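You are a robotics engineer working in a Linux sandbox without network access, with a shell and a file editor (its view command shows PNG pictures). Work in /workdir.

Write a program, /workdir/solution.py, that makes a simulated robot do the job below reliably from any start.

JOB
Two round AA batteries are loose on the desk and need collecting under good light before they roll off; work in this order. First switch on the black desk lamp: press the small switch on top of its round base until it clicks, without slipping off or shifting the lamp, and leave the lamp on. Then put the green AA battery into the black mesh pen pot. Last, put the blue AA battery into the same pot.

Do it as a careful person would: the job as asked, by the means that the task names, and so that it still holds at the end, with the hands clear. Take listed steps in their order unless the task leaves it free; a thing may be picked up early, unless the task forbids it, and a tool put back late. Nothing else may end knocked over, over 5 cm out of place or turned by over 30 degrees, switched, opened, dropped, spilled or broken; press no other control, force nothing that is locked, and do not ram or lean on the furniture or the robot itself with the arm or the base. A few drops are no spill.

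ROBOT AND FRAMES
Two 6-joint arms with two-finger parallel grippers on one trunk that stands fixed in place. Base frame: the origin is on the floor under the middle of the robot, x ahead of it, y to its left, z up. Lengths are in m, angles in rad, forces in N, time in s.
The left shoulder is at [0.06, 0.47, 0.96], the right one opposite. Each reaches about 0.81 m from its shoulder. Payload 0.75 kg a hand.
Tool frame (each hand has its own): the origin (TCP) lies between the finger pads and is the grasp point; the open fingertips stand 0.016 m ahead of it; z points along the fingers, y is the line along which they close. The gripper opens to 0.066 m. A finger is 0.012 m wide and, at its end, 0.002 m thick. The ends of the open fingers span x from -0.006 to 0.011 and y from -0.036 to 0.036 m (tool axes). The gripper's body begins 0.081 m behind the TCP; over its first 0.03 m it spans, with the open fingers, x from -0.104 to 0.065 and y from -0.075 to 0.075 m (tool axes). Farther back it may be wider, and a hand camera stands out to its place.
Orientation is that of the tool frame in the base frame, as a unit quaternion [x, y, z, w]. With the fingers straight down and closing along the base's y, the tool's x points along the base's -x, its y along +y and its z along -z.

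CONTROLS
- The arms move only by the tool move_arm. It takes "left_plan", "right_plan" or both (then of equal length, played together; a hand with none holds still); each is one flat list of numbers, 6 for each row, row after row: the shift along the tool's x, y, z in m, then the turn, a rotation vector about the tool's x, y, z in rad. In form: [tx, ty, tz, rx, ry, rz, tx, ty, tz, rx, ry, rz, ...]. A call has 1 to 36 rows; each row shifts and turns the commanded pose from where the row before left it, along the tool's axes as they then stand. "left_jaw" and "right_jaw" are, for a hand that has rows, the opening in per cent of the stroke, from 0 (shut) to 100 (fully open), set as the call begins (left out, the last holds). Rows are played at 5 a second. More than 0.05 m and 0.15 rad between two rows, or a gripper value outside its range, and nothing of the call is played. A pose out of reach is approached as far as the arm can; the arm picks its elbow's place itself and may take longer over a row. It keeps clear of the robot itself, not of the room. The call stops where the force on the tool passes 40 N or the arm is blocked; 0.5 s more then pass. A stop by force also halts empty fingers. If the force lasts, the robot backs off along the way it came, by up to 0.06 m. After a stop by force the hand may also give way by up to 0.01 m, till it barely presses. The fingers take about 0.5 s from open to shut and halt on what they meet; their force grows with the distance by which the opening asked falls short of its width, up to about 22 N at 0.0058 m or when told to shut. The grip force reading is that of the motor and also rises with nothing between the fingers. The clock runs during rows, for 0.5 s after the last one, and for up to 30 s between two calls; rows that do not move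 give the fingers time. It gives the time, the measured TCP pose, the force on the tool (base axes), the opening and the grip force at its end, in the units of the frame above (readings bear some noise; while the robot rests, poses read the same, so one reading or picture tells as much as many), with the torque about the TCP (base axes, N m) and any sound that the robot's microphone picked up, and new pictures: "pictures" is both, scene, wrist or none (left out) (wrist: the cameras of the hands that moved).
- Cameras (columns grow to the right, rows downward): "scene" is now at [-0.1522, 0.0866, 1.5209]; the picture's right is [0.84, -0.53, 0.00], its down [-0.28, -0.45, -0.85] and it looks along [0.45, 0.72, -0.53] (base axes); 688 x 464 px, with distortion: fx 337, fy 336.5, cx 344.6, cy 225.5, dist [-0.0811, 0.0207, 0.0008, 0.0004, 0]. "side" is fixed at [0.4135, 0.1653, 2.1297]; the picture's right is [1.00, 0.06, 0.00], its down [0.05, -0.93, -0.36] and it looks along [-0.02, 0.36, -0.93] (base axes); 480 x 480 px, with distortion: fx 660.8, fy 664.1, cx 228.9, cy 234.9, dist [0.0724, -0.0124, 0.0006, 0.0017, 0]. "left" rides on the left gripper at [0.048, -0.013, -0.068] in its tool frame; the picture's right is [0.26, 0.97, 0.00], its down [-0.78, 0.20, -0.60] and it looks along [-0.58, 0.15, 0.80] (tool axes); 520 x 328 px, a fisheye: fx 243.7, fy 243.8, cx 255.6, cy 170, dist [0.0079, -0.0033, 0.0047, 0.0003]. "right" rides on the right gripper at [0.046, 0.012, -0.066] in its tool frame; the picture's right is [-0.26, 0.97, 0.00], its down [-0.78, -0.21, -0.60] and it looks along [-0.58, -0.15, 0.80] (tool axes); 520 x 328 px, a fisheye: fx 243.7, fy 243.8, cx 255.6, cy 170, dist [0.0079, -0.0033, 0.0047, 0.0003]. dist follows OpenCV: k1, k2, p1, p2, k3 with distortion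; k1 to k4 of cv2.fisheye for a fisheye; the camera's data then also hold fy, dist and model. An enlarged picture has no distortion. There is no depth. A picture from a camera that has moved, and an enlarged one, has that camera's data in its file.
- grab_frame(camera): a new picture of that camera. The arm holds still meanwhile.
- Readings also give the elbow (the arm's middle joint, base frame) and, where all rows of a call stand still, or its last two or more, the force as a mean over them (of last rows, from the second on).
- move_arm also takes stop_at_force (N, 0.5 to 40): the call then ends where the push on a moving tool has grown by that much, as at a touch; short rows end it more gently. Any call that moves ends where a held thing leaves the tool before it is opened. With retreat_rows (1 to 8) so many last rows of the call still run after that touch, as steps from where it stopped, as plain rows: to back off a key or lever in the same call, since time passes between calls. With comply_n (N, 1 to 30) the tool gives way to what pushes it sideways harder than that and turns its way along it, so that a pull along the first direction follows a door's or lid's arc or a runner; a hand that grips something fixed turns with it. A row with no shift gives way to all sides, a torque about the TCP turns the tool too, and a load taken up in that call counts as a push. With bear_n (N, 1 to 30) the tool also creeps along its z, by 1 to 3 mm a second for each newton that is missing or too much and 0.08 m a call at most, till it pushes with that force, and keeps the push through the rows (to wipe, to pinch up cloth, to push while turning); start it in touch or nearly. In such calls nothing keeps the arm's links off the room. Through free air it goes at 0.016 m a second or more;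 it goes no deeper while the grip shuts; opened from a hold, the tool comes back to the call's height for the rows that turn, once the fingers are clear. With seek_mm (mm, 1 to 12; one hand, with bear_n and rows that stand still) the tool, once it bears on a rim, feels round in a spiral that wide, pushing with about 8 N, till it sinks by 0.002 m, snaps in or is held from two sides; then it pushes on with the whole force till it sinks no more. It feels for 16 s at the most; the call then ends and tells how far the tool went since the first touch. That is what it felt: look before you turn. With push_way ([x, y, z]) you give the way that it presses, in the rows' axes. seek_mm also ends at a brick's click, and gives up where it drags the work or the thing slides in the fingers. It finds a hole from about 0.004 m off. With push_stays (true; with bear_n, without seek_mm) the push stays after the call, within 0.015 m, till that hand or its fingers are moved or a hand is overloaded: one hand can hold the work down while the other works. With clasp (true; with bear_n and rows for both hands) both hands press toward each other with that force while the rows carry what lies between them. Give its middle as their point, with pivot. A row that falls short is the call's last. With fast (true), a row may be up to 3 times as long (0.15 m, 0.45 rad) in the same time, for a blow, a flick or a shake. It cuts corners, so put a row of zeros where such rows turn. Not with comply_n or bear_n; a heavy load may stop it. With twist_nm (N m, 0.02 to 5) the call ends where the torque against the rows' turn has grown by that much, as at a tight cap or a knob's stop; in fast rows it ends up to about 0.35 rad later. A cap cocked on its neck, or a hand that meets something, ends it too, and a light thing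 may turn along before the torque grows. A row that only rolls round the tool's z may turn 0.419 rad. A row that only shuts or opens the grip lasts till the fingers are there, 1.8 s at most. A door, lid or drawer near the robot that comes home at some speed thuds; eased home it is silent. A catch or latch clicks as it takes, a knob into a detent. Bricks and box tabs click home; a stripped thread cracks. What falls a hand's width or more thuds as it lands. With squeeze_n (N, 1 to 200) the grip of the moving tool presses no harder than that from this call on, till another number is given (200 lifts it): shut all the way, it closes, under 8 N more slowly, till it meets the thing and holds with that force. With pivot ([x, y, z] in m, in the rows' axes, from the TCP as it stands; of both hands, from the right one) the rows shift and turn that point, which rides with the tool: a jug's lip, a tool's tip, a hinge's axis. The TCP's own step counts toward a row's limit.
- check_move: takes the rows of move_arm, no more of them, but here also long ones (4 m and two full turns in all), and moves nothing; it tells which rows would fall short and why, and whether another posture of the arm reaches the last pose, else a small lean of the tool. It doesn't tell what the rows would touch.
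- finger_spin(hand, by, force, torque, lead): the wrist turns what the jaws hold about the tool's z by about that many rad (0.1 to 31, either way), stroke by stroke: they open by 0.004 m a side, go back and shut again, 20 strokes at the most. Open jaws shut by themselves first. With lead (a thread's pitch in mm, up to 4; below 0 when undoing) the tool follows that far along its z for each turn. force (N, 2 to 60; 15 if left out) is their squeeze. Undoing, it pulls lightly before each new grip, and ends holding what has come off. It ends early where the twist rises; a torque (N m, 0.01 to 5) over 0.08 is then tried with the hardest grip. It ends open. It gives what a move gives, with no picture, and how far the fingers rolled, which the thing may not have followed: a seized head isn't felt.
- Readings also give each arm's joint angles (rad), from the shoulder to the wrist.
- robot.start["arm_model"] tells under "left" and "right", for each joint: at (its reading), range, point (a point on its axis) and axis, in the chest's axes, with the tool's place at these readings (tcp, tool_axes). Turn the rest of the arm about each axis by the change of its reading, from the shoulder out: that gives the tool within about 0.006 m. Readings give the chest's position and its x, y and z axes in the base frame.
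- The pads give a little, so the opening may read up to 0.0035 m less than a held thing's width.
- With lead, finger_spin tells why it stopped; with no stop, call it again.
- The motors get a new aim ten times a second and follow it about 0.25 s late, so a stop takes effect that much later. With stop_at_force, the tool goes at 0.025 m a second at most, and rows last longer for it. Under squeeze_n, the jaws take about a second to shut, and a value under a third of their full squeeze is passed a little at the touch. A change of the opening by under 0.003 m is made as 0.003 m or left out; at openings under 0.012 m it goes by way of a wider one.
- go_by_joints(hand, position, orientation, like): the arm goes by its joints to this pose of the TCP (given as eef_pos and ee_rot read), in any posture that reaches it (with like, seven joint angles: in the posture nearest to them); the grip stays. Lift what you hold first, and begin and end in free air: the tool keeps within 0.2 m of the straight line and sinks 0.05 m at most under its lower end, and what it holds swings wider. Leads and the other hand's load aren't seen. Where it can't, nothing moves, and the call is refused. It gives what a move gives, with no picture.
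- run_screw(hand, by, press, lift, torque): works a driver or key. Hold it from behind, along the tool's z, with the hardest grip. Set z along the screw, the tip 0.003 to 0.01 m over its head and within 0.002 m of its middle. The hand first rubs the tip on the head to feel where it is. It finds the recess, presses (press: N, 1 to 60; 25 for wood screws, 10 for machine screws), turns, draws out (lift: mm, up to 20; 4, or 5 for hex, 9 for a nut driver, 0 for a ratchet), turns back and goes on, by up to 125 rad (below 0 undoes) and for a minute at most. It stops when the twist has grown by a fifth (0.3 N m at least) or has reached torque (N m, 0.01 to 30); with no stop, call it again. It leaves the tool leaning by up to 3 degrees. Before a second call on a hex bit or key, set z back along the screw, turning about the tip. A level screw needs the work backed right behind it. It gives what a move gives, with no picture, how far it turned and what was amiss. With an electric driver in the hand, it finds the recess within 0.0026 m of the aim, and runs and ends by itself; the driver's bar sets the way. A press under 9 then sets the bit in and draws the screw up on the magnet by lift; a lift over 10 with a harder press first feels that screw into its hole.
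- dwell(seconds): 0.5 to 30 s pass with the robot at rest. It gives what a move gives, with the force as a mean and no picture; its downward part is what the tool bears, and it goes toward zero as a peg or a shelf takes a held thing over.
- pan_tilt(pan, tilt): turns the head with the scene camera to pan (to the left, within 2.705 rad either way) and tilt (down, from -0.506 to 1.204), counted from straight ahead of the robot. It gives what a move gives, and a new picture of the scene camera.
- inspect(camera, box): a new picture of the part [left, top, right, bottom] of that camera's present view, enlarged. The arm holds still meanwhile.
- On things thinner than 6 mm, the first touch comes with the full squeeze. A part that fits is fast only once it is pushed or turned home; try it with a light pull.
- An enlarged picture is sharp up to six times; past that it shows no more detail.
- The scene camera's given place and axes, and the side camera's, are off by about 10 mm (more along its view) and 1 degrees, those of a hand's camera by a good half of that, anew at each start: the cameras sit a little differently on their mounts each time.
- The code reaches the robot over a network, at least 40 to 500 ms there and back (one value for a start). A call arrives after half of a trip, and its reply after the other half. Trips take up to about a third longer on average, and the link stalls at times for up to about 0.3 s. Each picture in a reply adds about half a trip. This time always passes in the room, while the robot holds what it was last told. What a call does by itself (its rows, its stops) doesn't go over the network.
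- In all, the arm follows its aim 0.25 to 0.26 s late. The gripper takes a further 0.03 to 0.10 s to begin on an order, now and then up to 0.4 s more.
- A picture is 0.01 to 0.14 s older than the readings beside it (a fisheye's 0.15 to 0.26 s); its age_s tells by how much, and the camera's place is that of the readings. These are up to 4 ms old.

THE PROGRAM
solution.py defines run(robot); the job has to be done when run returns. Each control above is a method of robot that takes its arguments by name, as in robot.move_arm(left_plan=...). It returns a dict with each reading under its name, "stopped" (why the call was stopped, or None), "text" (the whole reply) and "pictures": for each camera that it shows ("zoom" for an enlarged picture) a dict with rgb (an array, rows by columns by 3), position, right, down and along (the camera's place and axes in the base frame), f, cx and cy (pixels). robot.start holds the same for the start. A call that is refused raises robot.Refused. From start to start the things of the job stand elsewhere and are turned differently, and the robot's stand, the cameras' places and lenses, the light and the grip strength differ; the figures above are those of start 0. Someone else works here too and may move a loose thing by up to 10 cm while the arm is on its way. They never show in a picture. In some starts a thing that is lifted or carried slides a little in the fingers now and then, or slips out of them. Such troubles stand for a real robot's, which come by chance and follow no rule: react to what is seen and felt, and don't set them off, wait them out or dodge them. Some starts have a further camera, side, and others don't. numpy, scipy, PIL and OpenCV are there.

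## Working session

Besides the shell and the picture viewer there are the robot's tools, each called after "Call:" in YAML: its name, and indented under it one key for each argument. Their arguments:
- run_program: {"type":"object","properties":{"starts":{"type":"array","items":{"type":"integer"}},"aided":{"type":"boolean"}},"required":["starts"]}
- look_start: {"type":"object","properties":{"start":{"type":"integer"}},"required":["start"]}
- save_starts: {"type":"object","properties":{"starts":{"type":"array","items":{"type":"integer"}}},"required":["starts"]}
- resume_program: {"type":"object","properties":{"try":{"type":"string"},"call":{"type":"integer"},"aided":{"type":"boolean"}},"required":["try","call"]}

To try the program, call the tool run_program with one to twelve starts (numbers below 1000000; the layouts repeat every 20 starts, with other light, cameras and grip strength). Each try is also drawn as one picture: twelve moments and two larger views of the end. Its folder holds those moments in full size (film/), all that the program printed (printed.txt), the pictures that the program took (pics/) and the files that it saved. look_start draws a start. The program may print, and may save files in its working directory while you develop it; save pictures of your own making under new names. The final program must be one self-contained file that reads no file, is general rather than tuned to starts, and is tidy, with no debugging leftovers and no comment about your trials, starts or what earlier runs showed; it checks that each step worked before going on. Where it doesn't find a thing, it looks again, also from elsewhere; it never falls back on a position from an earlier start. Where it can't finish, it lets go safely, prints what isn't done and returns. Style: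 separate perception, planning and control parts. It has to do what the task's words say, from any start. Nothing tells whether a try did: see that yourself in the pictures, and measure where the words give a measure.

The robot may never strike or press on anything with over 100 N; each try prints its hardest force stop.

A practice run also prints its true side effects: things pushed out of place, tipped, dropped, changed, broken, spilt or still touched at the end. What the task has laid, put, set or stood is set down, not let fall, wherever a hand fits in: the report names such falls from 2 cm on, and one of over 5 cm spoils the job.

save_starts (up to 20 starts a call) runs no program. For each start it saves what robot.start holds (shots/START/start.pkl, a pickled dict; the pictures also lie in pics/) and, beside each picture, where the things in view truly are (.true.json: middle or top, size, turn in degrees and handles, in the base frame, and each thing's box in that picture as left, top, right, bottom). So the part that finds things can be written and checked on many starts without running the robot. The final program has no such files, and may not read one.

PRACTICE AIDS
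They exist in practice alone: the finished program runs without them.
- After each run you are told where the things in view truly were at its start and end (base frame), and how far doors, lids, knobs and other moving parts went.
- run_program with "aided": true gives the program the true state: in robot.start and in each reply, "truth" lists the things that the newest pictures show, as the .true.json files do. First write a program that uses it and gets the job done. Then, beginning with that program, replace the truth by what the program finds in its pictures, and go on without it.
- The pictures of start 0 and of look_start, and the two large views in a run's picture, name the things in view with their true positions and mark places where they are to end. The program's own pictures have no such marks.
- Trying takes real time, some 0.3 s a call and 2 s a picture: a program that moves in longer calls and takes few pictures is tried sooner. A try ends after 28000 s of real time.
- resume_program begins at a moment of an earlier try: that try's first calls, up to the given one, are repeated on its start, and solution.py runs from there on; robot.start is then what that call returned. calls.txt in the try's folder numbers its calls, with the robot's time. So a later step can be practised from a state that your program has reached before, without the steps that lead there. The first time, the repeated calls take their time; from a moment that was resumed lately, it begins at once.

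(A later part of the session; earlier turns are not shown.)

```bash
cd /workdir && cat src/12_hand.py src/14_lamp.py src/16_cell.py
```

```text
def finger_outline(opening):
    """The fingers' edges that the hand camera sees against the desk, in the tool frame."""
    parts, inside = [], opening / 2 - 0.0003
    for side in (1, -1):
        mirror = np.array([1, side, 1])
        corner, edge = mirror * [TIP_X[1], inside + TIP_THICKNESS, TIP_Z], mirror * [*OUTER_SLOPE, -1]
        parts.append(line(corner + 0.001 * edge, corner + 0.04 * edge, [0, side, 0.3], 16))
        if opening > 0.04:
            heel, edge = mirror * [TIP_X[0], inside, TIP_Z], mirror * [*INNER_SLOPE, -1]
            parts.append(line(heel, heel + 0.03 * edge, [0, -side, 0], 12))
            parts.append(line(heel + [0.0087, 0, 0], heel + [0.001, 0, 0], [0, -side, 0], 6))
    return join(*parts)


def fit_hand_mount(pictures, origin, axes):
    """The hand camera's true place and axes in the tool frame, from {opening: picture}."""
    openings = {View(picture, origin, axes): opening for opening, picture in pictures.items()}

    def model(error, view):
        outline = finger_outline(openings[view])
        outline[0] -= origin + error[:3]
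        outline = outline @ turn(error[3:])
        outline[0] += origin
        return outline

    shifts = np.column_stack(grid(*[np.arange(-0.0135, 0.014, 0.0015)] * 3))
    score = sum(contrast(view, shifted(finger_outline(opening), -shifts), 2.5).mean(-1)
                for view, opening in openings.items())
    error, share = fit_outlines(list(openings), model, [*shifts[score.argmax()], 0, 0, 0],
                                [0.004, 0.004, 0.006, 0.007, 0.007, 0.007], [5, 3, 2])
    return origin + error[:3], turn(error[3:]) @ axes, share


def fit_head_mount(views, feet):
    """The shift and turn of the head camera on its mount with which all views agree on one foot."""
    seen = [(foot - view.origin) @ view.axes for view, foot in zip(views, feet)]

    def misfit(x):
        parts = [x[:6] / [0.01, 0.01, 0.02, 0.018, 0.018, 0.018]]
        for view, offset in zip(views, seen):
            expected = ((np.array([*x[6:], DESK_Z]) - view.origin) @ view.axes - x[:3]) @ turn(x[3:6])
            parts += [(unit(expected) - unit(offset)) / 0.001,
                      [(np.linalg.norm(expected) - np.linalg.norm(offset)) / 0.01]]
        return np.concatenate(parts)

    x = least_squares(misfit, [0] * 6 + list(feet[0][:2]), x_scale=0.01, loss="soft_l1", f_scale=2).x
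    return x[:3], turn(x[3:6])


def foot_outline(foot, view):
    toward = bearing(view.origin - foot)
    return join(arc(foot, BASE_RADIUS, toward, 1.5, 20),
                arc(foot + BASE_WALL * UP, BASE_RADIUS, toward + np.pi, 1.5, 20))


def button_outline(top, view):
    toward = bearing(view.origin - top)
    return join(arc(top - BUTTON_HEIGHT * UP, BUTTON_RADIUS, toward, 1.35, 20),
                arc(top - 0.0005 * UP, BUTTON_RADIUS, toward, 1.3, 20, -1),
                arc(top, BUTTON_RADIUS, toward + np.pi, 1.3, 12, -1))


def stem_scores(view, foot, yaws):
    """How well the picture shows the lamp's stem and the top of its shade, for each yaw."""
    root, knee, mouth, top = (foot + about(2, yaws) @ part for part in (STEM_FOOT, STEM_KNEE, SHADE_MOUTH, SHADE_TOP))
    outline = join(flanks(view, root, knee, 0.007, 12), flanks(view, (mouth + 2 * top) / 3, top, 0.027, 5))
    return contrast(view, outline, 0.007 * view.pixels_per_m(foot)).mean(-1)


def find_foot(view, places):
    """The lamp's foot: a dark disc with a stem on it. None if there is none."""
    yaws = np.radians(np.arange(0, 360, 5))
    score, foot = max(((score + stem_scores(view, foot, yaws).max(), foot)
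                       for foot, score in best_places(view, foot_outline, places, 1.5, count=3)), key=lambda f: f[0])
    if DEBUG: print('foot', round(score, 2))
    return foot if score > 1.1 else None


def fit_lamp(wide, close, guess):
    """The lamp, turned as its button and its stem tell. None if the close view does not show it."""
    foot, score = fix_place(close, foot_outline, guess, 0.02, 0.005)
    yaws = np.radians(np.arange(-180, 180, 0.5))
    slack = np.column_stack(grid([-0.001, 0, 0.001], [-0.001, 0, 0.001], [0]))
    buttons = foot + about(2, yaws) @ BUTTON + slack[:, None]
    button_scores = contrast(close, button_outline(buttons, close), 1.0).mean(-1).max(0)
    scores = button_scores + stem_scores(wide, foot, yaws)
    if DEBUG: print('lamp', round(score, 2), button_scores[scores.argmax()].round(2), scores.max().round(2), scores[np.abs(wrap(yaws - yaws[scores.argmax()])) > 0.2].max().round(2))
    return Lamp(foot, yaws[scores.argmax()]) if score > 0.5 else None


def find_button(view, guess, doubt):
    button, score = fix_place(view, button_outline, guess, doubt, 0.0016)
    if DEBUG: print('    button', button, round(score, 2))
    if score < 0.5:
        raise Trouble("the hand's camera does not find the lamp's switch")
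    return button


def warmth(view, lamp):
    """How much redder than blue the desk is under the shade, compared with the desk on the far side."""
    patch = np.column_stack(grid(*[np.linspace(-0.07, 0.07, 15)] * 2, [0]))
    values = []
    for middle in (SHADE_MOUTH * [1, 1, 0], SHADE_MOUTH * [1, -1, 0]):
        pixels = view.project(lamp.place(middle + patch - [0.05, 0, 0]))
        column, row = pixels[view.holds(pixels)].round().astype(int).T
        red, _, blue = view.rgb[row, column].T
        values.append(np.median((red - blue) / (red + blue + 1)) if len(red) else np.nan)
    return values[0] - values[1]


def rim_outline(pot, view):
    """The outer and the inner edge of the dark band round the pot's mouth."""
    top, under = pot + POT_HEIGHT * UP, pot + (POT_HEIGHT - POT_BAND) * UP
    toward = bearing(view.origin - pot)
    near = np.arccos(np.minimum(POT_RADIUS / level_distance(view.origin, pot), 0.5))
    inner = POT_RADIUS - POT_RIM
    return join(arc(under, POT_RADIUS, toward, near, 14), arc(top, POT_RADIUS, toward + np.pi, np.pi - near, 16),
                arc(top, inner, toward, near, 14, -1), arc(under, inner, toward + np.pi, np.pi - near, 16, -1))


def pot_outline(pot, view):
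    toward = bearing(view.origin - pot)
    return join(rim_outline(pot, view), flanks(view, pot, pot + POT_HEIGHT * UP, POT_RADIUS - 0.001, 10),
                arc(pot, POT_RADIUS, toward, 1.4, 16), arc(pot + POT_BAND * UP, POT_RADIUS, toward, 1.0, 8, -1))


def find_rim(view, guess, doubt):
    """The pot from just above it; None if its rim is not within doubt of the guess."""
    pot, score = fix_place(view, rim_outline, guess, doubt, 0.003, 0.005)
    if DEBUG: print('    rim', pot, round(score, 2))
    return pot if score > 0.2 else None


def colour_mask(view, colour):
    rgb = cv2.GaussianBlur(view.rgb, (0, 0), 0.6)
    own, others = rgb[..., COLOUR_CHANNELS[colour]], np.delete(rgb, COLOUR_CHANNELS[colour], 2).max(2)
    tint = (own - others) / (own + 15)
    return tint > 0.17 + np.clip(np.median(tint), -0.03, 0.08)


def colour_patches(view, colour, scale):
    """The pixels of each patch of a colour that could be a cell, at scale pixels a metre."""
    mask = colour_mask(view, colour)
    if scale > 1000:
        mask = ndimage.binary_opening(mask, np.ones((3, 3)))
    labels = ndimage.label(ndimage.maximum_filter(mask, 2 * int(0.003 * scale) + 3))[0] * mask
    patches = [np.argwhere(labels[box] == label)[:, ::-1] + [box[1].start, box[0].start]
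               for label, box in enumerate(ndimage.find_objects(labels), 1)]
    return [patch for patch in patches if 5e-5 < len(patch) / scale ** 2 < 3e-3]


def cell_surface(view, middle, axis, stations, half_angle):
    """Pixels of the side of a cell that faces the camera, at stations along its axis."""
    across = unit(np.cross(axis, view.origin - middle))
    along, angle = (v[:, None] for v in grid(stations, np.linspace(-half_angle, half_angle, 13)))
    return view.project(middle + along * axis
                        + CELL_RADIUS * (np.cos(angle) * np.cross(across, axis) + np.sin(angle) * across))


def fit_sleeve(view, patch, guess, normal, doubt):
    """Slide and turn a coloured sleeve in a plane until it covers the patch; also the misfit in m."""
    directions = heading(np.linspace(0, 2 * np.pi, 24, endpoint=False))[:, :2].T
    extent = (patch @ directions).max(0) + 0.3
    ends, side = np.array([-0.5, 0.5]) * (CELL_LENGTH - CELL_CAP), np.cross(normal, guess.axis)

    def moved(x):
        return Cell(guess.middle + x[0] * guess.axis + x[1] * side, turn(x[2] * normal) @ guess.axis)

    def misses(x):
        sleeve = moved(x)
        pixels = cell_surface(view, sleeve.middle, sleeve.axis, ends, 1.45)
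        return ((pixels @ directions).max(0) - extent) / view.pixels_per_m(guess.middle)

    x = least_squares(lambda x: np.r_[misses(x) / 0.002, x / doubt], np.zeros(3), x_scale=[0.002, 0.002, 0.1]).x
    return moved(x), float(np.sqrt(np.mean(misses(x) ** 2)))


def with_cap(view, sleeve):
    """The whole cell, its axis toward the metal cap, which is the end with more shine."""
    stations = (CELL_LENGTH - CELL_CAP) / 2 + np.linspace(0.15, 0.75, 5) * CELL_CAP
    shine = [view.brightness(cell_surface(view, sleeve.middle, end * sleeve.axis, stations, 1.0)) for end in (1, -1)]
    shine = [values.mean() + 2 * values.std() for values in shine]
    if DEBUG: print('   shine', np.round(shine))
    axis = sleeve.axis if shine[0] > shine[1] else -sleeve.axis
    return Cell(sleeve.middle + CELL_CAP / 2 * axis, axis)


def lies_on_grey(view, place):
    pixels = view.project(place + 0.036 * heading(np.linspace(0, 2 * np.pi, 40)))
    column, row = np.clip(pixels.round().astype(int), 0, view.size - 1).T
    rgb = view.rgb[row, column]
    return np.mean(np.ptp(rgb, axis=1) / (rgb.max(1) + 15) < 0.42) > 0.8


def colour_spots(view, colour, near):
    """Small patches of a colour on the level of the point near, the closest first: pixels and places."""
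    spots = [(patch, view.on_level(patch, near[2])) for patch in colour_patches(view, colour, view.pixels_per_m(near))]
    spots = [(patch, points) for patch, points in spots
             if level_distance(points, points.mean(0)).max() < 0.8 * CELL_LENGTH and lies_on_grey(view, points.mean(0))]
    return sorted(spots, key=lambda spot: level_distance(spot[1].mean(0), near))


def lying_cell(view, colour, near, radius):
    """The cell of a colour that lies within radius of the point near, or None."""
    for patch, points in colour_spots(view, colour, near):
        middle = points.mean(0)
        axis = unit(np.linalg.svd(points - middle, full_matrices=False)[2][0] * [1, 1, 0])
        sleeve, misfit = fit_sleeve(view, patch, Cell(middle, axis), UP, [0.02, 0.02, 2])
        if DEBUG: print('   ', colour, sleeve.middle, 'misfit', round(misfit * 1000, 1))
        if level_distance(middle, near) < radius and misfit < 0.0015 + 1.8 / view.pixels_per_m(middle):
            return with_cap(view, sleeve)
    return None


def held_cell(view, colour, guess, closing):
    """The cell between the fingers, which may have slid across their closing line; None if unseen."""
    sleeve = Cell(guess.middle - CELL_CAP / 2 * guess.axis, guess.axis)
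    patches = colour_patches(view, colour, view.pixels_per_m(sleeve.middle))
    fits = [fit_sleeve(view, patch, sleeve, closing, [0.01, 0.003, 0.25]) for patch in patches]
    fits = [fit for fit in fits if np.linalg.norm(fit[0].middle - sleeve.middle) < 0.02]
    sleeve, misfit = min(fits, key=lambda fit: fit[1], default=(None, np.inf))
    if DEBUG: print('   held', round(misfit * 1000, 1))
    return Cell(sleeve.middle + CELL_CAP / 2 * sleeve.axis, sleeve.axis) if misfit < 0.003 else None


def colour_in_pot(view, colour, pot):
    """The area of a colour that shows on the pot's floor, in square metres."""
    floor = pot + np.column_stack(grid(*[np.arange(-POT_RADIUS, POT_RADIUS, 0.001)] * 2, [0.012]))
    pixels = view.project(floor[level_distance(floor, pot) < POT_RADIUS - POT_RIM])
    column, row = pixels[view.holds(pixels)].round().astype(int).T
    return colour_mask(view, colour)[row, column].sum() * 0.001 ** 2
```

```bash
cd /workdir && cat src/30_plan.py
```

```text
# ------------------------------------------------------------------ planning

UPPER_ARM, ELBOW_OFFSET, FOREARM, HAND_LENGTH = 0.30585, 0.196, 0.3, 0.1997
TOOL_ON_WRIST = np.array([[0.0, 0, 1], [0, 1, 0], [-1, 0, 0]])
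JOINT_LOW = np.array([-2.9, -1.7, 0.62, -2.85, 0.24, -2.9])
JOINT_HIGH = np.array([2.9, 1.19, 2.8, 2.85, 2.1, 2.9])
JOINT_STIFFNESS = np.array([150.0, 265, 227, 20, 37, 10])
FOLDED = np.array([0.0, -0.65, 1.5, 0.0, 1.95, 0.0])
POINTING_DOWN = np.diag([-1.0, 1, -1])

# The gripper's body and its cameras as balls (x, y, z, radius) in the tool frame.
HAND_BALLS = np.array(
    [[x, y, -0.094, 0.021] for x in (-0.012, 0.012) for y in (-0.058, -0.03, 0, 0.03, 0.058)]
    + [[0.054, y, -0.078, 0.019] for y in (-0.013, 0.013)]
    + [[-0.088, 0, -0.118, 0.034], [-0.05, 0, -0.125, 0.03]]
    + [[0, 0, z, 0.036] for z in (-0.125, -0.15, -0.175, -0.2)])
FOREARM_RADII = np.array([0.05, 0.045, 0.036, 0.028, 0.028, 0.028, 0.03, 0.032, 0.034, 0.034])


def arm_frames(shoulder, joints):
    """Elbow, wrist, TCP and tool axes for joint angles (..., 6)."""
    waist, lift, bend, roll, pitch, twist = np.moveaxis(joints, -1, 0)
    upper = about(2, waist) @ about(1, lift + ELBOW_OFFSET)
    fore = about(2, waist) @ about(1, lift + bend - np.pi / 2)
    elbow = shoulder + UPPER_ARM * upper[..., 2]
    wrist = elbow + FOREARM * fore[..., 0]
    axes = fore @ about(0, roll) @ about(1, pitch) @ about(0, twist) @ TOOL_ON_WRIST
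    return elbow, wrist, wrist + HAND_LENGTH * axes[..., 2], axes


def joints_for(shoulder, tcp, axes):
    """Joint angles for tool poses. The elbow stays up and the wrist bent to one side."""
    wrist = tcp - HAND_LENGTH * axes[..., 2] - shoulder
    span = np.linalg.norm(wrist, axis=-1)
    rise = np.arcsin(wrist[..., 2] / span)
    upper, fore = (np.arccos(np.clip((a * a + span * span - b * b) / (2 * a * span), -1, 1))
                   for a, b in ((UPPER_ARM, FOREARM), (FOREARM, UPPER_ARM)))
    waist, lift, slope = bearing(wrist), np.pi / 2 - rise - upper - ELBOW_OFFSET, fore - rise
    m = np.swapaxes(about(2, waist) @ about(1, slope), -1, -2) @ axes @ TOOL_ON_WRIST.T
    return np.stack([waist, lift, slope - lift + np.pi / 2, np.arctan2(m[..., 1, 0], -m[..., 2, 0]),
                     np.arccos(np.clip(m[..., 0, 0], -1, 1)), np.arctan2(m[..., 0, 1], m[..., 0, 2])], -1)


def joint_room(joints):
    """How far the joints are from their limits; a straight wrist counts as one."""
    return np.minimum(joints - JOINT_LOW, JOINT_HIGH - joints).min(-1)


def push_offset(shoulder, joints, point, force):
    """The change of the joints' aims with which a held point of the tool exerts a force."""
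    _, _, tcp, axes = arm_frames(shoulder, joints + 1e-5 * np.vstack([np.zeros(6), np.eye(6)]))
    places = tcp + axes @ point
    return (places[1:] - places[0]) / 1e-5 @ force / JOINT_STIFFNESS


def tool_axes(azimuth, pitch, sideways=0.0):
    """Fingers down, with the hand camera looking toward azimuth; pitch leans them that way."""
    return about(2, azimuth) @ about(1, -pitch) @ about(0, sideways) @ POINTING_DOWN


def finger_balls(opening):
    """Points along the fingers' edges and balls within them."""
    depth = np.arange(0, 0.073, 0.008)
    z, thickness = TIP_Z - depth, TIP_THICKNESS + OUTER_SLOPE[1] * depth
    xs = TIP_X[0] + INNER_SLOPE[0] * depth, TIP_X[1] + OUTER_SLOPE[0] * depth
    half = [np.column_stack([x, opening / 2 + thickness, z, 0 * z]) for x in xs]
    half.append(np.column_stack([np.mean(xs, 0), opening / 2 + thickness / 2, z, thickness / 2]))
    half = np.concatenate(half)
    return np.concatenate([half, half * [1, -1, 1, 1]])


def rod_gap(points, start, end, radius):
    span = end - start
    share = np.clip((points - start) @ span / (span @ span), 0, 1)
    return np.linalg.norm(points - start - share[..., None] * span, axis=-1) - radius


def box_gap(*beyond):
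    """Distance to a solid, from how far the points lie beyond it in each direction."""
    beyond = np.array(beyond)
    return np.linalg.norm(np.maximum(beyond, 0), axis=0) + np.minimum(beyond.max(0), 0)


def shade_gap(points, mouth, top):
    height = (points - mouth) @ unit(top - mouth)
    radius = np.linalg.norm(np.cross(points - mouth, unit(top - mouth)), axis=-1)
    return box_gap(0.85 * (radius - np.interp(height, *SHADE_PROFILE)), -height, height - SHADE_PROFILE[0][-1])


def gaps(scene, points):
    """Distances from points to each known obstacle, by name."""
    z = points[..., 2]
    found = {"desk": z - DESK_Z,
             "deck": box_gap(*np.moveaxis(np.abs(points - DECK_MIDDLE) - DECK_HALF, -1, 0))}
    if scene.lamp is not None:
        foot = scene.lamp.foot
        found["foot"] = box_gap(level_distance(points, foot) - BASE_RADIUS, z - foot[2] - BUTTON[2])
        found["stem"] = np.min([rod_gap(points, *scene.lamp.place([a, b]), r) for a, b, r in LAMP_RODS], 0)
        found["shade"] = shade_gap(points, *scene.lamp.place([SHADE_MOUTH, SHADE_TOP]))
    if scene.pot is not None:
        wall = np.abs(level_distance(points, scene.pot) - POT_RADIUS + POT_RIM / 2) - POT_RIM / 2
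        found["pot"] = box_gap(wall, z - scene.pot[2] - POT_HEIGHT)
    for colour, cell in scene.cells.items():
        found[colour] = rod_gap(points, *cell.points(2), CELL_RADIUS)
    return found


def clearances(scene, shoulder, joints, opening, held=None):
    """For each obstacle: the least gap of the fingers (with their load) and of the rest of the arm."""
    elbow, wrist, tcp, axes = arm_frames(shoulder, joints)
    front = finger_balls(opening)
    if held is not None:
        front = np.concatenate([front, np.insert(held.points(), 3, CELL_RADIUS, axis=1)])
    balls = np.concatenate([front, HAND_BALLS])
    share = np.linspace(0, 1, len(FOREARM_RADII))[:, None]
    points = np.concatenate([tcp[..., None, :] + balls[:, :3] @ np.swapaxes(axes, -1, -2),
                             elbow[..., None, :] + share * (wrist - elbow)[..., None, :]], -2)
    radii = np.concatenate([balls[:, 3], FOREARM_RADII])
    return {name: ((gap - radii)[..., :len(front)].min(-1), (gap - radii)[..., len(front):].min(-1))
            for name, gap in gaps(scene, points).items()}


def clearance(scene, shoulder, joints, opening, held=None, touch=()):
    """The least gap of all; the fingers may touch the obstacles named in touch."""
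    return np.min([body if name in touch else np.minimum(fingers, body) for name, (fingers, body)
                   in clearances(scene, shoulder, joints, opening, held).items()], 0)


@dataclass
class Approach:
    """A working pose of one arm, and the step from it to where the hand first looks at the work."""
    side: str
    tcp: np.ndarray
    axes: np.ndarray
    standoff: np.ndarray
    opening: float
    merit: float


def hover(standoff):
    """The step from a working pose to the place over it from which the hand comes straight down."""
    return 0.4 * standoff * UP


def best_approach(scene, side, shoulder, tcp, axes, standoff, opening, liking, enough, **contact):
    """Of many poses, the one with the best sum of liking and clearance (counted up to enough)."""
    over = hover(standoff)
    way = tcp[:, None] + np.stack([0 * over, over / 2, over, (over + standoff) / 2, standoff], 1)
    joints = joints_for(shoulder, way, axes[:, None])
    room = joint_room(joints).min(1)
    usable = np.flatnonzero((room > 0) & (np.ptp(joints, axis=1).max(1) < 0.9))
    if not len(usable):
        return None
    gap = clearance(scene, shoulder, joints[usable], opening, **contact)
    merit = (np.minimum(gap.min(1), enough) + 0.3 * np.minimum(gap[:, -1], 0.06)
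             + 0.03 * np.minimum(room[usable], 0.15) + liking[usable] - (gap.min(1) < 0.002))
    best = usable[merit.argmax()]
    if gap[merit.argmax()].min() < 0.002:
        return None
    return Approach(side, tcp[best], axes[best], standoff[best], opening, merit.max())


def best_of(approaches):
    return max(filter(None, approaches), key=lambda approach: approach.merit, default=None)


def retreat_places(shoulder, tcp):
    """A way from above the desk back over the robot's own deck: up a little, then inward."""
    lifted = tcp + 0.03 * UP
    aside = tcp[1] - shoulder[1]
    ahead = max(0.16, np.sqrt(max(0.21 ** 2 - aside ** 2, 0)))
    return [lifted, np.array([min(tcp[0], shoulder[0] + ahead), tcp[1], max(lifted[2], 1.12)])]


def leading_point(axes):
    """The point of the shut fingertips that meets a level top first, in the tool frame."""
    down = np.clip(-axes[..., 2, :] / 0.3, -1, 1)
    return [np.mean(TIP_X), 0, TIP_Z] + down * [np.ptp(TIP_X) / 2, TIP_THICKNESS, 0]


def plan_press(scene, shoulders):
    """Shut fingers on the button, the hand leaning so that the arm passes between stem and shade."""
    azimuth, lean, roll = map(np.radians, grid(range(0, 360, 5), range(20, 56, 5), range(-120, 121, 20)))
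    axes = tool_axes(azimuth, lean) @ about(2, roll)
    tcp = scene.lamp.button - np.einsum("nij,nj->ni", axes, leading_point(axes))
    standoff = 0.06 * UP - 0.075 * heading(azimuth)
    sight = unit(axes @ SIGHT_LINE)
    liking = -0.004 * lean - 0.03 * np.maximum(np.abs(np.arccos(-sight[:, 2]) - np.radians(48)) - 0.2, 0)
    return best_of(best_approach(scene, side, shoulder, tcp, axes, standoff, 0.0, liking, 0.035,
                                 touch=("desk", "foot")) for side, shoulder in shoulders.items())


def grasp_place(cell, axes, opening):
    """TCP for holding a cell off its middle, long end toward the camera, fingertips at the desk."""
    along = cell.axis * np.sign(axes[..., 0] @ cell.axis)[..., None]
    tcp = cell.middle - GRIP_OFFSET * along - axes @ [np.mean(TIP_X), 0, TIP_Z]
    lowest = tcp[..., 2] + (axes[..., 2, :] @ finger_balls(opening)[:, :3].T).min(-1)
    desk = cell.middle[2] - CELL_RADIUS
    return tcp + axes[..., 2] * ((desk + TIP_GAP - lowest) / axes[..., 2, 2])[..., None]


def plan_grasp(scene, side, shoulder, cell):
    """A grip across the cell; leaning toward its long end makes that end hang low in the pot."""
    end, pitch, sideways = grid([0, np.pi], np.radians(np.arange(-24, 43, 6)), np.radians(np.arange(-20, 21, 5)))
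    axes = tool_axes(bearing(cell.axis) + end, pitch, sideways)
    standoff = 0.125 * axes[..., 2] / axes[:, 2:, 2] + 0.02 * axes[..., 0]
    liking = -0.006 * np.abs(pitch + np.radians(18)) - 0.025 * np.abs(sideways)
    return best_of(best_approach(scene, side, shoulder, grasp_place(cell, axes, opening), axes, standoff,
                                 opening, liking + 0.45 * opening, 0.025, touch=("desk",))
                   for opening in (0.042, 0.033, 0.026))


def plan_release(scene, side, shoulder, held, keep_axes=None):
    """The cell as deep in the pot as the fingers fit."""
    facing = bearing(scene.pot - shoulder) + np.radians([-30, -15, 0, 15, 30])
    choices = tool_axes(*grid(facing, np.radians(np.arange(10, 56, 7.5)))) if keep_axes is None else keep_axes[None]
    choice, ahead, depth = grid(np.arange(len(choices)), np.arange(-0.008, 0.025, 0.004), np.arange(-0.016, 0.041, 0.008))
    axes = choices[choice]
    tips = scene.pot + (POT_HEIGHT - depth)[:, None] * UP - ahead[:, None] * unit(axes[..., 0] * [1, 1, 0])
    tcp = tips - axes @ [np.mean(TIP_X), 0, TIP_Z]
    load = tcp[:, None] + held.points() @ np.swapaxes(axes, -1, -2)
    lowest = load[..., 2].min(1) - scene.pot[2] - POT_HEIGHT
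    inside = level_distance(load, scene.pot).max(1) < POT_RADIUS - POT_RIM - CELL_RADIUS - 0.004
    standoff = (0.06 - lowest)[:, None] * UP + 0.02 * unit(axes[..., 0] * [1, 1, 0])
    return best_approach(scene, side, shoulder, tcp[inside], axes[inside], standoff[inside], RELEASE_OPENING,
                         -0.25 * lowest[inside], 0.007, held=held)


def subdivide(shoulder, start, end, shift, angle):
    """Joint angles from start (left out) to end, the tool moving by at most shift and angle between them."""
    _, _, tcp, axes = arm_frames(shoulder, np.linspace(start, end, 9))
    turns = Rotation.from_matrix(np.swapaxes(axes[:-1], 1, 2) @ axes[1:]).magnitude()
    count = max(8 * np.linalg.norm(np.diff(tcp, axis=0), axis=1).max() / shift, 8 * turns.max() / angle,
                np.abs(end - start).max() / (1.5 * angle))
    return np.linspace(start, end, int(count) + 2)[1:]


def path_cost(scene, shoulder, start, end, opening, held):
    """Cost and least gap of straight moves in joint space; nearness to things costs much."""
    start, end = np.broadcast_arrays(start, end)
    joints = start[:, None] + np.linspace(0, 1, 17)[1:-1, None] * (end - start)[:, None]
    each = clearances(scene, shoulder, joints, opening, held)
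    gap = np.min(list(each.values()), (0, 1))
    low = np.maximum(POT_HEIGHT + 0.02 - each["desk"][0], 0)
    length = np.linalg.norm((end - start) * [0.5, 0.4, 0.3, 0.1, 0.15, 0.06], axis=-1)
    worry = (np.maximum(0.07 - gap, 0) / 0.01) ** 2 + 2 * (low / 0.02) ** 2
    return length * (1 + worry.mean(1)), gap.min(1)


def plan_path(scene, shoulder, start, goal, opening, held=None):
    """Corners of a path in joint space that stays clear of everything known."""
    needed = min(0.025, 0.7 * clearance(scene, shoulder, np.array([start, goal]), opening, held).min())
    random = np.random.default_rng(0)

    def cost(a, b):
        value, gap = path_cost(scene, shoulder, a, b, opening, held)
        return value + 1e3 * (gap < needed)

    corners, total = [start, (2 * start + goal) / 3, (start + 2 * goal) / 3, goal], np.inf
    for spread in (1.0, 1.0, 0.6, 0.6, 0.3, 0.3, 0.15, 0.15):
        for i in (1, 2):
            tries = corners[i] + spread * random.normal(size=(40, 6)) * [0.35, 0.4, 0.4, 0.15, 0.3, 0.3]
            tries = np.vstack([corners[i], np.clip(tries, JOINT_LOW, JOINT_HIGH)])
            corners[i] = tries[(cost(corners[i - 1], tries) + cost(tries, corners[i + 1])).argmin()]
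        before, total = total, cost(np.array(corners[:-1]), np.array(corners[1:])).sum()
        if total < 1e3 and spread < 0.5 and total > 0.97 * before:
            break
    if total >= 1e3:
        raise Trouble("there is no clear way for the arm")
    return corners[1:]
```

```bash
cd /workdir && cat src/40_control.py src/50_job.py
```

```text
# ------------------------------------------------------------------ control

# Friction leaves each joint this far behind its aim, moving forward and backward;
# weight pulls the resting arm below its aim.
LAG_FORWARD = np.array([0.002, -0.003, 0.006, 0.003, 0.003, 0.002])
LAG_BACKWARD = np.array([-0.002, -0.032, -0.009, -0.003, -0.006, -0.002])
SAG = np.array([0, -0.014, 0, 0, 0, 0])
BRISK, GENTLE, CREEP = 0.025, 0.010, 0.003  # m a row


def zoom(robot, camera, view, point, radius):
    """An enlarged view of what lies within radius of a point."""
    half = np.clip(radius * view.pixels_per_m(point), 36, 150) * (view.size / view.size[1] if camera == "scene" else 1)
    middle = np.clip(view.project(point), half, view.size - half)
    box = [int(value) for value in (*(middle - half), *(middle + half))]
    return View(robot.inspect(camera=camera, box=box)["pictures"]["zoom"], view.origin, view.axes)


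class Head:
    """The head with the scene camera."""

    def __init__(self, robot):
        self.robot, self.mount, self.calibrated = robot, (np.zeros(3), np.eye(3)), False
        self.place = np.array(robot.start["pictures"]["scene"]["position"])

    def look(self, point, aside=0.0, tilt=0.78):
        pan = float(np.clip(bearing(point - self.place) + aside, -2.7, 2.7))
        picture = self.robot.pan_tilt(pan=pan, tilt=tilt)["pictures"]["scene"]
        given = View(picture)
        return View(picture, given.origin + given.axes @ self.mount[0], given.axes @ self.mount[1])

    def calibrate(self, foot):
        """Find out from the lamp's foot, seen in each corner of the picture, how the camera sits."""
        views, feet = [], []
        for aside, tilt in ((-0.7, 0.6), (-0.8, 1.1), (0.8, 1.1), (0.7, 0.6), (0.0, 0.78)):
            view = self.look(foot, aside, tilt)
            rough, _ = fix_place(view, foot_outline, foot, 0.08, 0.005)
            place, score = fix_place(view, foot_outline, rough, 0.003, 0.005, 0.02)
            if score > 0.45:
                views.append(view)
                feet.append(place)
        if len(views) < 3:
            raise Trouble("the head does not see the lamp from enough directions")
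        self.mount, self.calibrated = fit_head_mount(views, feet), True
        if DEBUG: print('head', len(views), self.mount[0], np.degrees(Rotation.from_matrix(self.mount[1]).as_rotvec()))


class Arm:
    """One arm with its gripper and its hand camera."""

    def __init__(self, robot, side):
        self.robot, self.side = robot, side
        self.shoulder = np.add(robot.start["chest position"], robot.start["arm_model"][side]["point"][1])
        self.read(robot.start)
        self.aim, self.bias = self.joints + SAG, np.zeros(6)
        camera = View(robot.start["pictures"][side])
        self.mount = (camera.origin - self.tcp) @ self.axes, self.axes.T @ camera.axes
        self.calibrated, self.held, self.approach = False, None, None

    def read(self, reply):
        self.tcp = np.array(reply[f"{self.side}_eef_pos"])
        self.axes = Rotation.from_quat(reply[f"{self.side}_ee_rot"]).as_matrix()
        self.joints = joints_for(self.shoulder, self.tcp, self.axes)
        self.opening = reply[f"{self.side}_grip_width"]
        self.heard = str(reply.get("heard", ""))
        if DEBUG: self.force = reply[f"{self.side}_force"]

    def play(self, aims, rest=0, **options):
        """Move the joints' aims through the given values, a row for each where that is allowed."""
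        steps = [self.aim]
        for aim in aims:
            steps.extend(subdivide(self.shoulder, steps[-1], aim, 0.045, 0.14))
        _, _, tcp, axes = arm_frames(self.shoulder, np.array(steps + [steps[-1]] * rest))
        rows = np.hstack([np.einsum("nij,ni->nj", axes[:-1], np.diff(tcp, axis=0)),
                          Rotation.from_matrix(np.swapaxes(axes[:-1], 1, 2) @ axes[1:]).as_rotvec()])
        self.aim = steps[-1]
        for first in range(0, len(rows), 36):
            reply = self.robot.move_arm(**{f"{self.side}_plan": rows[first:first + 36].ravel().tolist()}, **options)
            self.read(reply)
            if reply["stopped"] or "out of reach" in reply["text"]:
                self.aim = self.joints + SAG
                raise Trouble(f"the {self.side} arm was stopped ({reply['stopped'] or 'out of reach'})")

    def follow(self, corners, pace, rest=0):
        """Go through joint angles, leading each joint by its friction."""
        lag, path, aims = self.aim - self.joints, [self.joints], []
        for corner in corners:
            path.extend(subdivide(self.shoulder, path[-1], corner, pace, 0.11))
        for before, after in zip(path, path[1:]):
            wanted = self.bias + np.where(after > before, LAG_FORWARD, LAG_BACKWARD)
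            lag = lag + (wanted - lag) * np.minimum(np.abs(after - before) / 0.004, 1)
            aims += [after + lag] if aims else [before + lag, after + lag]
        self.play(aims, rest)
        lag = self.aim - self.joints
        self.bias = np.clip(self.bias, lag - LAG_FORWARD, lag - LAG_BACKWARD)

    def slide(self, tcp, axes, pace=GENTLE, rest=0):
        """Go along a straight line."""
        shares = np.linspace(0, 1, int(np.linalg.norm(tcp - self.tcp) / pace) + 2)[1:, None]
        rotvec = Rotation.from_matrix(self.axes.T @ axes).as_rotvec()
        path = joints_for(self.shoulder, self.tcp + shares * (tcp - self.tcp), self.axes @ turn(shares * rotvec))
        if np.abs(np.diff(path, axis=0, prepend=self.joints[None])).max() > 2:
            raise Trouble(f"the {self.side} wrist cannot turn that far")
        self.follow(path, 1.5 * pace, rest)
        if DEBUG: print('      slide', self.robot.count, ((self.tcp - tcp) * 1000).round(1), 'bias', (self.bias * 1000).round(), self.force, self.heard)

    def settle(self, tcp, axes, pace=GENTLE, within=0.0015):
        for _ in range(3):
            self.slide(tcp, axes, pace, rest=1)
            if np.linalg.norm(tcp - self.tcp) < within:
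                break

    def travel(self, scene, goal):
        """Go to joint angles by a way that is clear of the things."""
        self.bias = np.zeros(6)
        self.follow(plan_path(scene, self.shoulder, self.joints, goal, self.opening, self.held), BRISK, rest=3)
        if DEBUG: print('      travel', self.robot.count, ((self.tcp - arm_frames(self.shoulder, goal)[2]) * 1000).round(1), 'bias', (self.bias * 1000).round())

    def go_to(self, scene, approach):
        """Go to the place from which the hand first looks at its work."""
        self.withdraw()
        self.travel(scene, joints_for(self.shoulder, approach.tcp + approach.standoff, approach.axes))
        self.approach = approach

    def withdraw(self):
        """Come back from the work the way the hand went in."""
        if self.approach is not None:
            work, step = self.approach.tcp, self.approach.standoff
            rise = (work + hover(step) - self.tcp)[2]
            if rise > 0:
                self.slide(self.tcp + rise * UP, self.axes, 0.6 * GENTLE)
            if (work + step - self.tcp)[2] > 0.02:
                self.slide(work + step, self.axes)
            self.approach = None

    def fold_first(self):
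        """Fold the arm from its first pose, before anything is known of the desk."""
        axes = self.axes
        for place in retreat_places(self.shoulder, self.tcp):
            self.slide(place, axes, BRISK)
        self.follow([np.r_[self.joints[0], FOLDED[1:]], FOLDED], BRISK, rest=3)

    def fold(self, scene):
        self.withdraw()
        if np.abs(self.joints - FOLDED).max() > 0.2:
            self.travel(scene, FOLDED)

    def push_until_click(self, point, most):
        """Press a point of the tool straight down, harder step by step, and ease off again."""
        rest, per_newton = self.aim, push_offset(self.shoulder, self.joints, point, -UP)
        for force in np.arange(1.5, most, 1.5):
            self.play([rest + force * per_newton], rest=1)
            if DEBUG: print('      push', force, self.tcp, self.force, self.heard, [t['now'] for t in self.robot.last.get('truth', []) if t['name'] == 'desk lamp switch'])
            if "click" in self.heard:
                break
        clicked = "click" in self.heard
        self.play([rest])
        return clicked

    def grip(self, opening, rest=4):
        self.play([], rest, **{f"{self.side}_jaw": 100 * opening / FULL_OPENING})

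    def holds_cell(self):
        return abs(self.opening - 2 * CELL_RADIUS) < 0.005

    def picture(self):
        return self.robot.grab_frame(camera=self.side)["pictures"][self.side]

    def look(self):
        return View(self.picture(), self.tcp + self.axes @ self.mount[0], self.axes @ self.mount[1])

    def calibrate(self):
        """Find out from the fingers' outlines how the camera sits on the hand."""
        if self.calibrated:
            return
        pictures = {}
        for opening in (FULL_OPENING, 0.0):
            self.grip(opening)
            pictures[opening] = self.picture()
        origin, axes, share = fit_hand_mount(pictures, *self.mount)
        if DEBUG: print('    mount', origin, round(share, 2))
        if share < 0.4:
            raise Trouble(f"the {self.side} hand's camera does not make out the fingers")
        self.mount, self.calibrated = (origin, axes), True


# ------------------------------------------------------------------ the job

class Job:
    def __init__(self, robot):
        self.robot, self.head, self.scene = robot, Head(robot), Scene()
        self.arms = {side: Arm(robot, side) for side in ("left", "right")}
        self.shoulders = {side: arm.shoulder for side, arm in self.arms.items()}
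        self.middle = View(robot.start["pictures"]["scene"]).origin + 0.6 * heading(robot.start["head pan, tilt"][0])

    # Looking

    def search(self, what, find):
        for aside in (0.0, 0.7, -0.7):
            found = find("scene", self.head.look(self.middle, aside))
            if found is not None:
                return found
        raise Trouble(f"{what} is nowhere to be seen")

    def locate_lamp(self):
        def find(camera, view):
            foot = find_foot(view, desk_places(view, self.shoulders))
            if foot is None:
                return None
            if not self.head.calibrated:
                self.head.calibrate(foot)
                view = self.head.look(foot)
                foot, _ = fix_place(view, foot_outline, foot, 0.08, 0.005)
            return fit_lamp(view, zoom(self.robot, camera, view, foot + BASE_WALL * UP, 0.11), foot)

        self.scene.lamp = self.search("the lamp", find)
        self.middle = self.scene.lamp.foot
        if DEBUG: print('LAMP', self.scene.lamp)

    def locate_pot(self):
        def find(camera, view):
            for guess, _ in best_places(view, pot_outline, desk_places(view, self.shoulders), 1.0, count=3):
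                close = zoom(self.robot, camera, view, guess + POT_HEIGHT / 2 * UP, 0.09)
                pot, score = fix_place(close, pot_outline, guess, 0.015, 0.003)
                if DEBUG: print('  pot', pot, round(score, 2))
                if score > 0.3:
                    return pot
            return None

        self.middle = self.scene.pot = self.search("the pen pot", find)

    def locate_cell(self, colour):
        def find(camera, view):
            spots = [points.mean(0) for _, points in colour_spots(view, colour, self.scene.pot + CELL_RADIUS * UP)]
            spots = [spot for spot in spots
                     if within_reach(spot, self.shoulders) and level_distance(spot, self.scene.pot) > POT_RADIUS]
            for spot in spots[:5]:
                cell = lying_cell(zoom(self.robot, camera, view, spot, 0.05), colour, spot, 0.03)
                if cell is not None:
                    return cell
            return None

        self.scene.cells[colour] = self.search(f"the {colour} battery", find)
        if DEBUG: print('CELL', colour, self.scene.cells[colour])

    def lamp_is_on(self):
        value = warmth(self.head.look(self.scene.lamp.foot), self.scene.lamp)
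        if DEBUG: print('WARMTH', round(value, 3))
        return value > 0.05

    def is_in_pot(self, colour):
        view = zoom(self.robot, "scene", self.head.look(self.scene.pot), self.scene.pot + 0.02 * UP, 0.06)
        area = colour_in_pot(view, colour, self.scene.pot)
        if DEBUG: print('IN POT', colour, round(area * 1e6))
        return area > 3e-5

    # Acting

    def fold_arms(self):
        for arm in self.arms.values():
            arm.fold(self.scene)

    def press_switch(self):
        plan = plan_press(self.scene, self.shoulders)
        if plan is None:
            raise Trouble("no arm can get at the lamp's switch")
        arm, tip = self.arms[plan.side], leading_point(plan.axes)
        arm.go_to(self.scene, plan)
        arm.calibrate()
        arm.grip(0.0)
        button = self.scene.lamp.button
        for doubt, height in ((0.03, hover(plan.standoff)[2]), (0.012, 0.010), (0.006, 0.004)):
            button = find_button(arm.look(), button, doubt)
            plan.tcp = button - plan.axes @ tip
            arm.settle(plan.tcp + height * UP, plan.axes)
        if DEBUG: fix = fix_place(arm.look(), button_outline, button, 0.005, 0.0016); print('    at 4mm', fix, 'tcp', plan.tcp)
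        arm.slide(plan.tcp - 0.0015 * UP, plan.axes, CREEP, rest=1)
        clicked = "click" in arm.heard or arm.push_until_click(tip, 14)
        if DEBUG: arm.look()
        if not clicked:
            raise Trouble("the lamp's switch did not click")

    def pick_up(self, colour):
        others = self.scene.without(colour)
        cell = self.scene.cells[colour]
        plan = best_of(plan_grasp(others, side, shoulder, cell) for side, shoulder in list(self.shoulders.items())[:1])
        if plan is None:
            raise Trouble(f"no hand can get at the {colour} battery")
        arm = self.arms[plan.side]
        arm.go_to(self.scene, plan)
        arm.calibrate()
        arm.grip(plan.opening)
        for radius, height in ((0.04, hover(plan.standoff)[2]), (0.02, 0.02)):
            seen = lying_cell(arm.look(), colour, cell.middle, radius)
            if seen is None:
                raise Trouble(f"the {colour} battery is no longer where it was")
            if DEBUG: print('    seen', seen, 'shift', ((seen.middle - cell.middle) * 1000).round(1), 'turn', np.degrees(wrap(bearing(seen.axis) - bearing(cell.axis))).round())
            plan.axes = about(2, wrap(2 * (bearing(seen.axis) - bearing(cell.axis))) / 2) @ plan.axes
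            plan.tcp, cell = grasp_place(seen, plan.axes, plan.opening), seen
            arm.settle(plan.tcp + height * UP, plan.axes, within=0.002)
        arm.slide(plan.tcp - 0.003 * UP, plan.axes, 1.5 * CREEP, rest=1)
        held = cell.in_tool(arm.tcp, arm.axes)
        arm.grip(0.0)
        if DEBUG: print('    gripped', arm.opening, held)
        if not arm.holds_cell():
            arm.grip(plan.opening)
            raise Trouble(f"the fingers missed the {colour} battery")
        arm.held = Cell(held.middle * [1, 0, 1], unit(held.axis * [1, 0, 1]))
        del self.scene.cells[colour]
        arm.withdraw()
        self.check_load(arm, arm.look(), colour)
        return arm

    def check_load(self, arm, view, colour):
        if not arm.holds_cell():
            arm.held = None
            raise Trouble(f"the {colour} battery slipped out of the fingers")
        seen = held_cell(view, colour, arm.held.in_base(arm.tcp, arm.axes), arm.axes[:, 1])
        if seen is not None:
            arm.held = seen.in_tool(arm.tcp, arm.axes)
        if DEBUG: print('    load', arm.opening, arm.held)

    def put_in_pot(self, arm, colour):
        plan = plan_release(self.scene, arm.side, arm.shoulder, arm.held)
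        if plan is None:
            raise Trouble("the hand cannot get into the pen pot")
        arm.go_to(self.scene, plan)
        scene = Scene(self.scene.lamp, self.scene.pot, self.scene.cells)
        for doubt, height in ((0.03, plan.standoff[2] - 0.03), (0.012, plan.standoff[2] - 0.05)):
            view = arm.look()
            self.check_load(arm, view, colour)
            scene.pot = find_rim(view, scene.pot, doubt)
            if scene.pot is None:
                raise Trouble("the pen pot is no longer where it was")
            plan = arm.approach = plan_release(scene, arm.side, arm.shoulder, arm.held, plan.axes)
            if plan is None:
                raise Trouble("the hand cannot get into the pen pot")
            arm.settle(plan.tcp + (plan.standoff[2] - (0.035 if doubt > 0.02 else 0.05)) * UP, plan.axes, within=0.002)
        arm.slide(plan.tcp, plan.axes, 0.6 * GENTLE, rest=1)
        if DEBUG: view = arm.look(); find_rim(view, scene.pot, 0.01); self.check_load(arm, view, colour); print('    low', (arm.held.in_base(arm.tcp, arm.axes).points(2)[:, 2] - 0.770).round(3))
        arm.grip(RELEASE_OPENING)
        if DEBUG: print('    released', arm.opening, arm.heard)
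        arm.held = None
        arm.withdraw()
        if DEBUG: print('    hand sees', round(1e6 * colour_in_pot(arm.look(), colour, scene.pot)))

    def do(self):
        for arm in self.arms.values():
            arm.fold_first()
        self.locate_lamp()
        self.locate_pot()
        for colour in COLOUR_CHANNELS:
            self.locate_cell(colour)
        self.lamp_is_on()
        self.press_switch()
        self.fold_arms()
        self.lamp_is_on()
        for colour in COLOUR_CHANNELS:
            self.locate_pot()
            self.locate_cell(colour)
            self.put_in_pot(self.pick_up(colour), colour)
            self.fold_arms()
            self.is_in_pot(colour)


def run(robot):
    try:
        Job(robot).do()
    except Trouble as trouble:
        print("Not done:", trouble)
```

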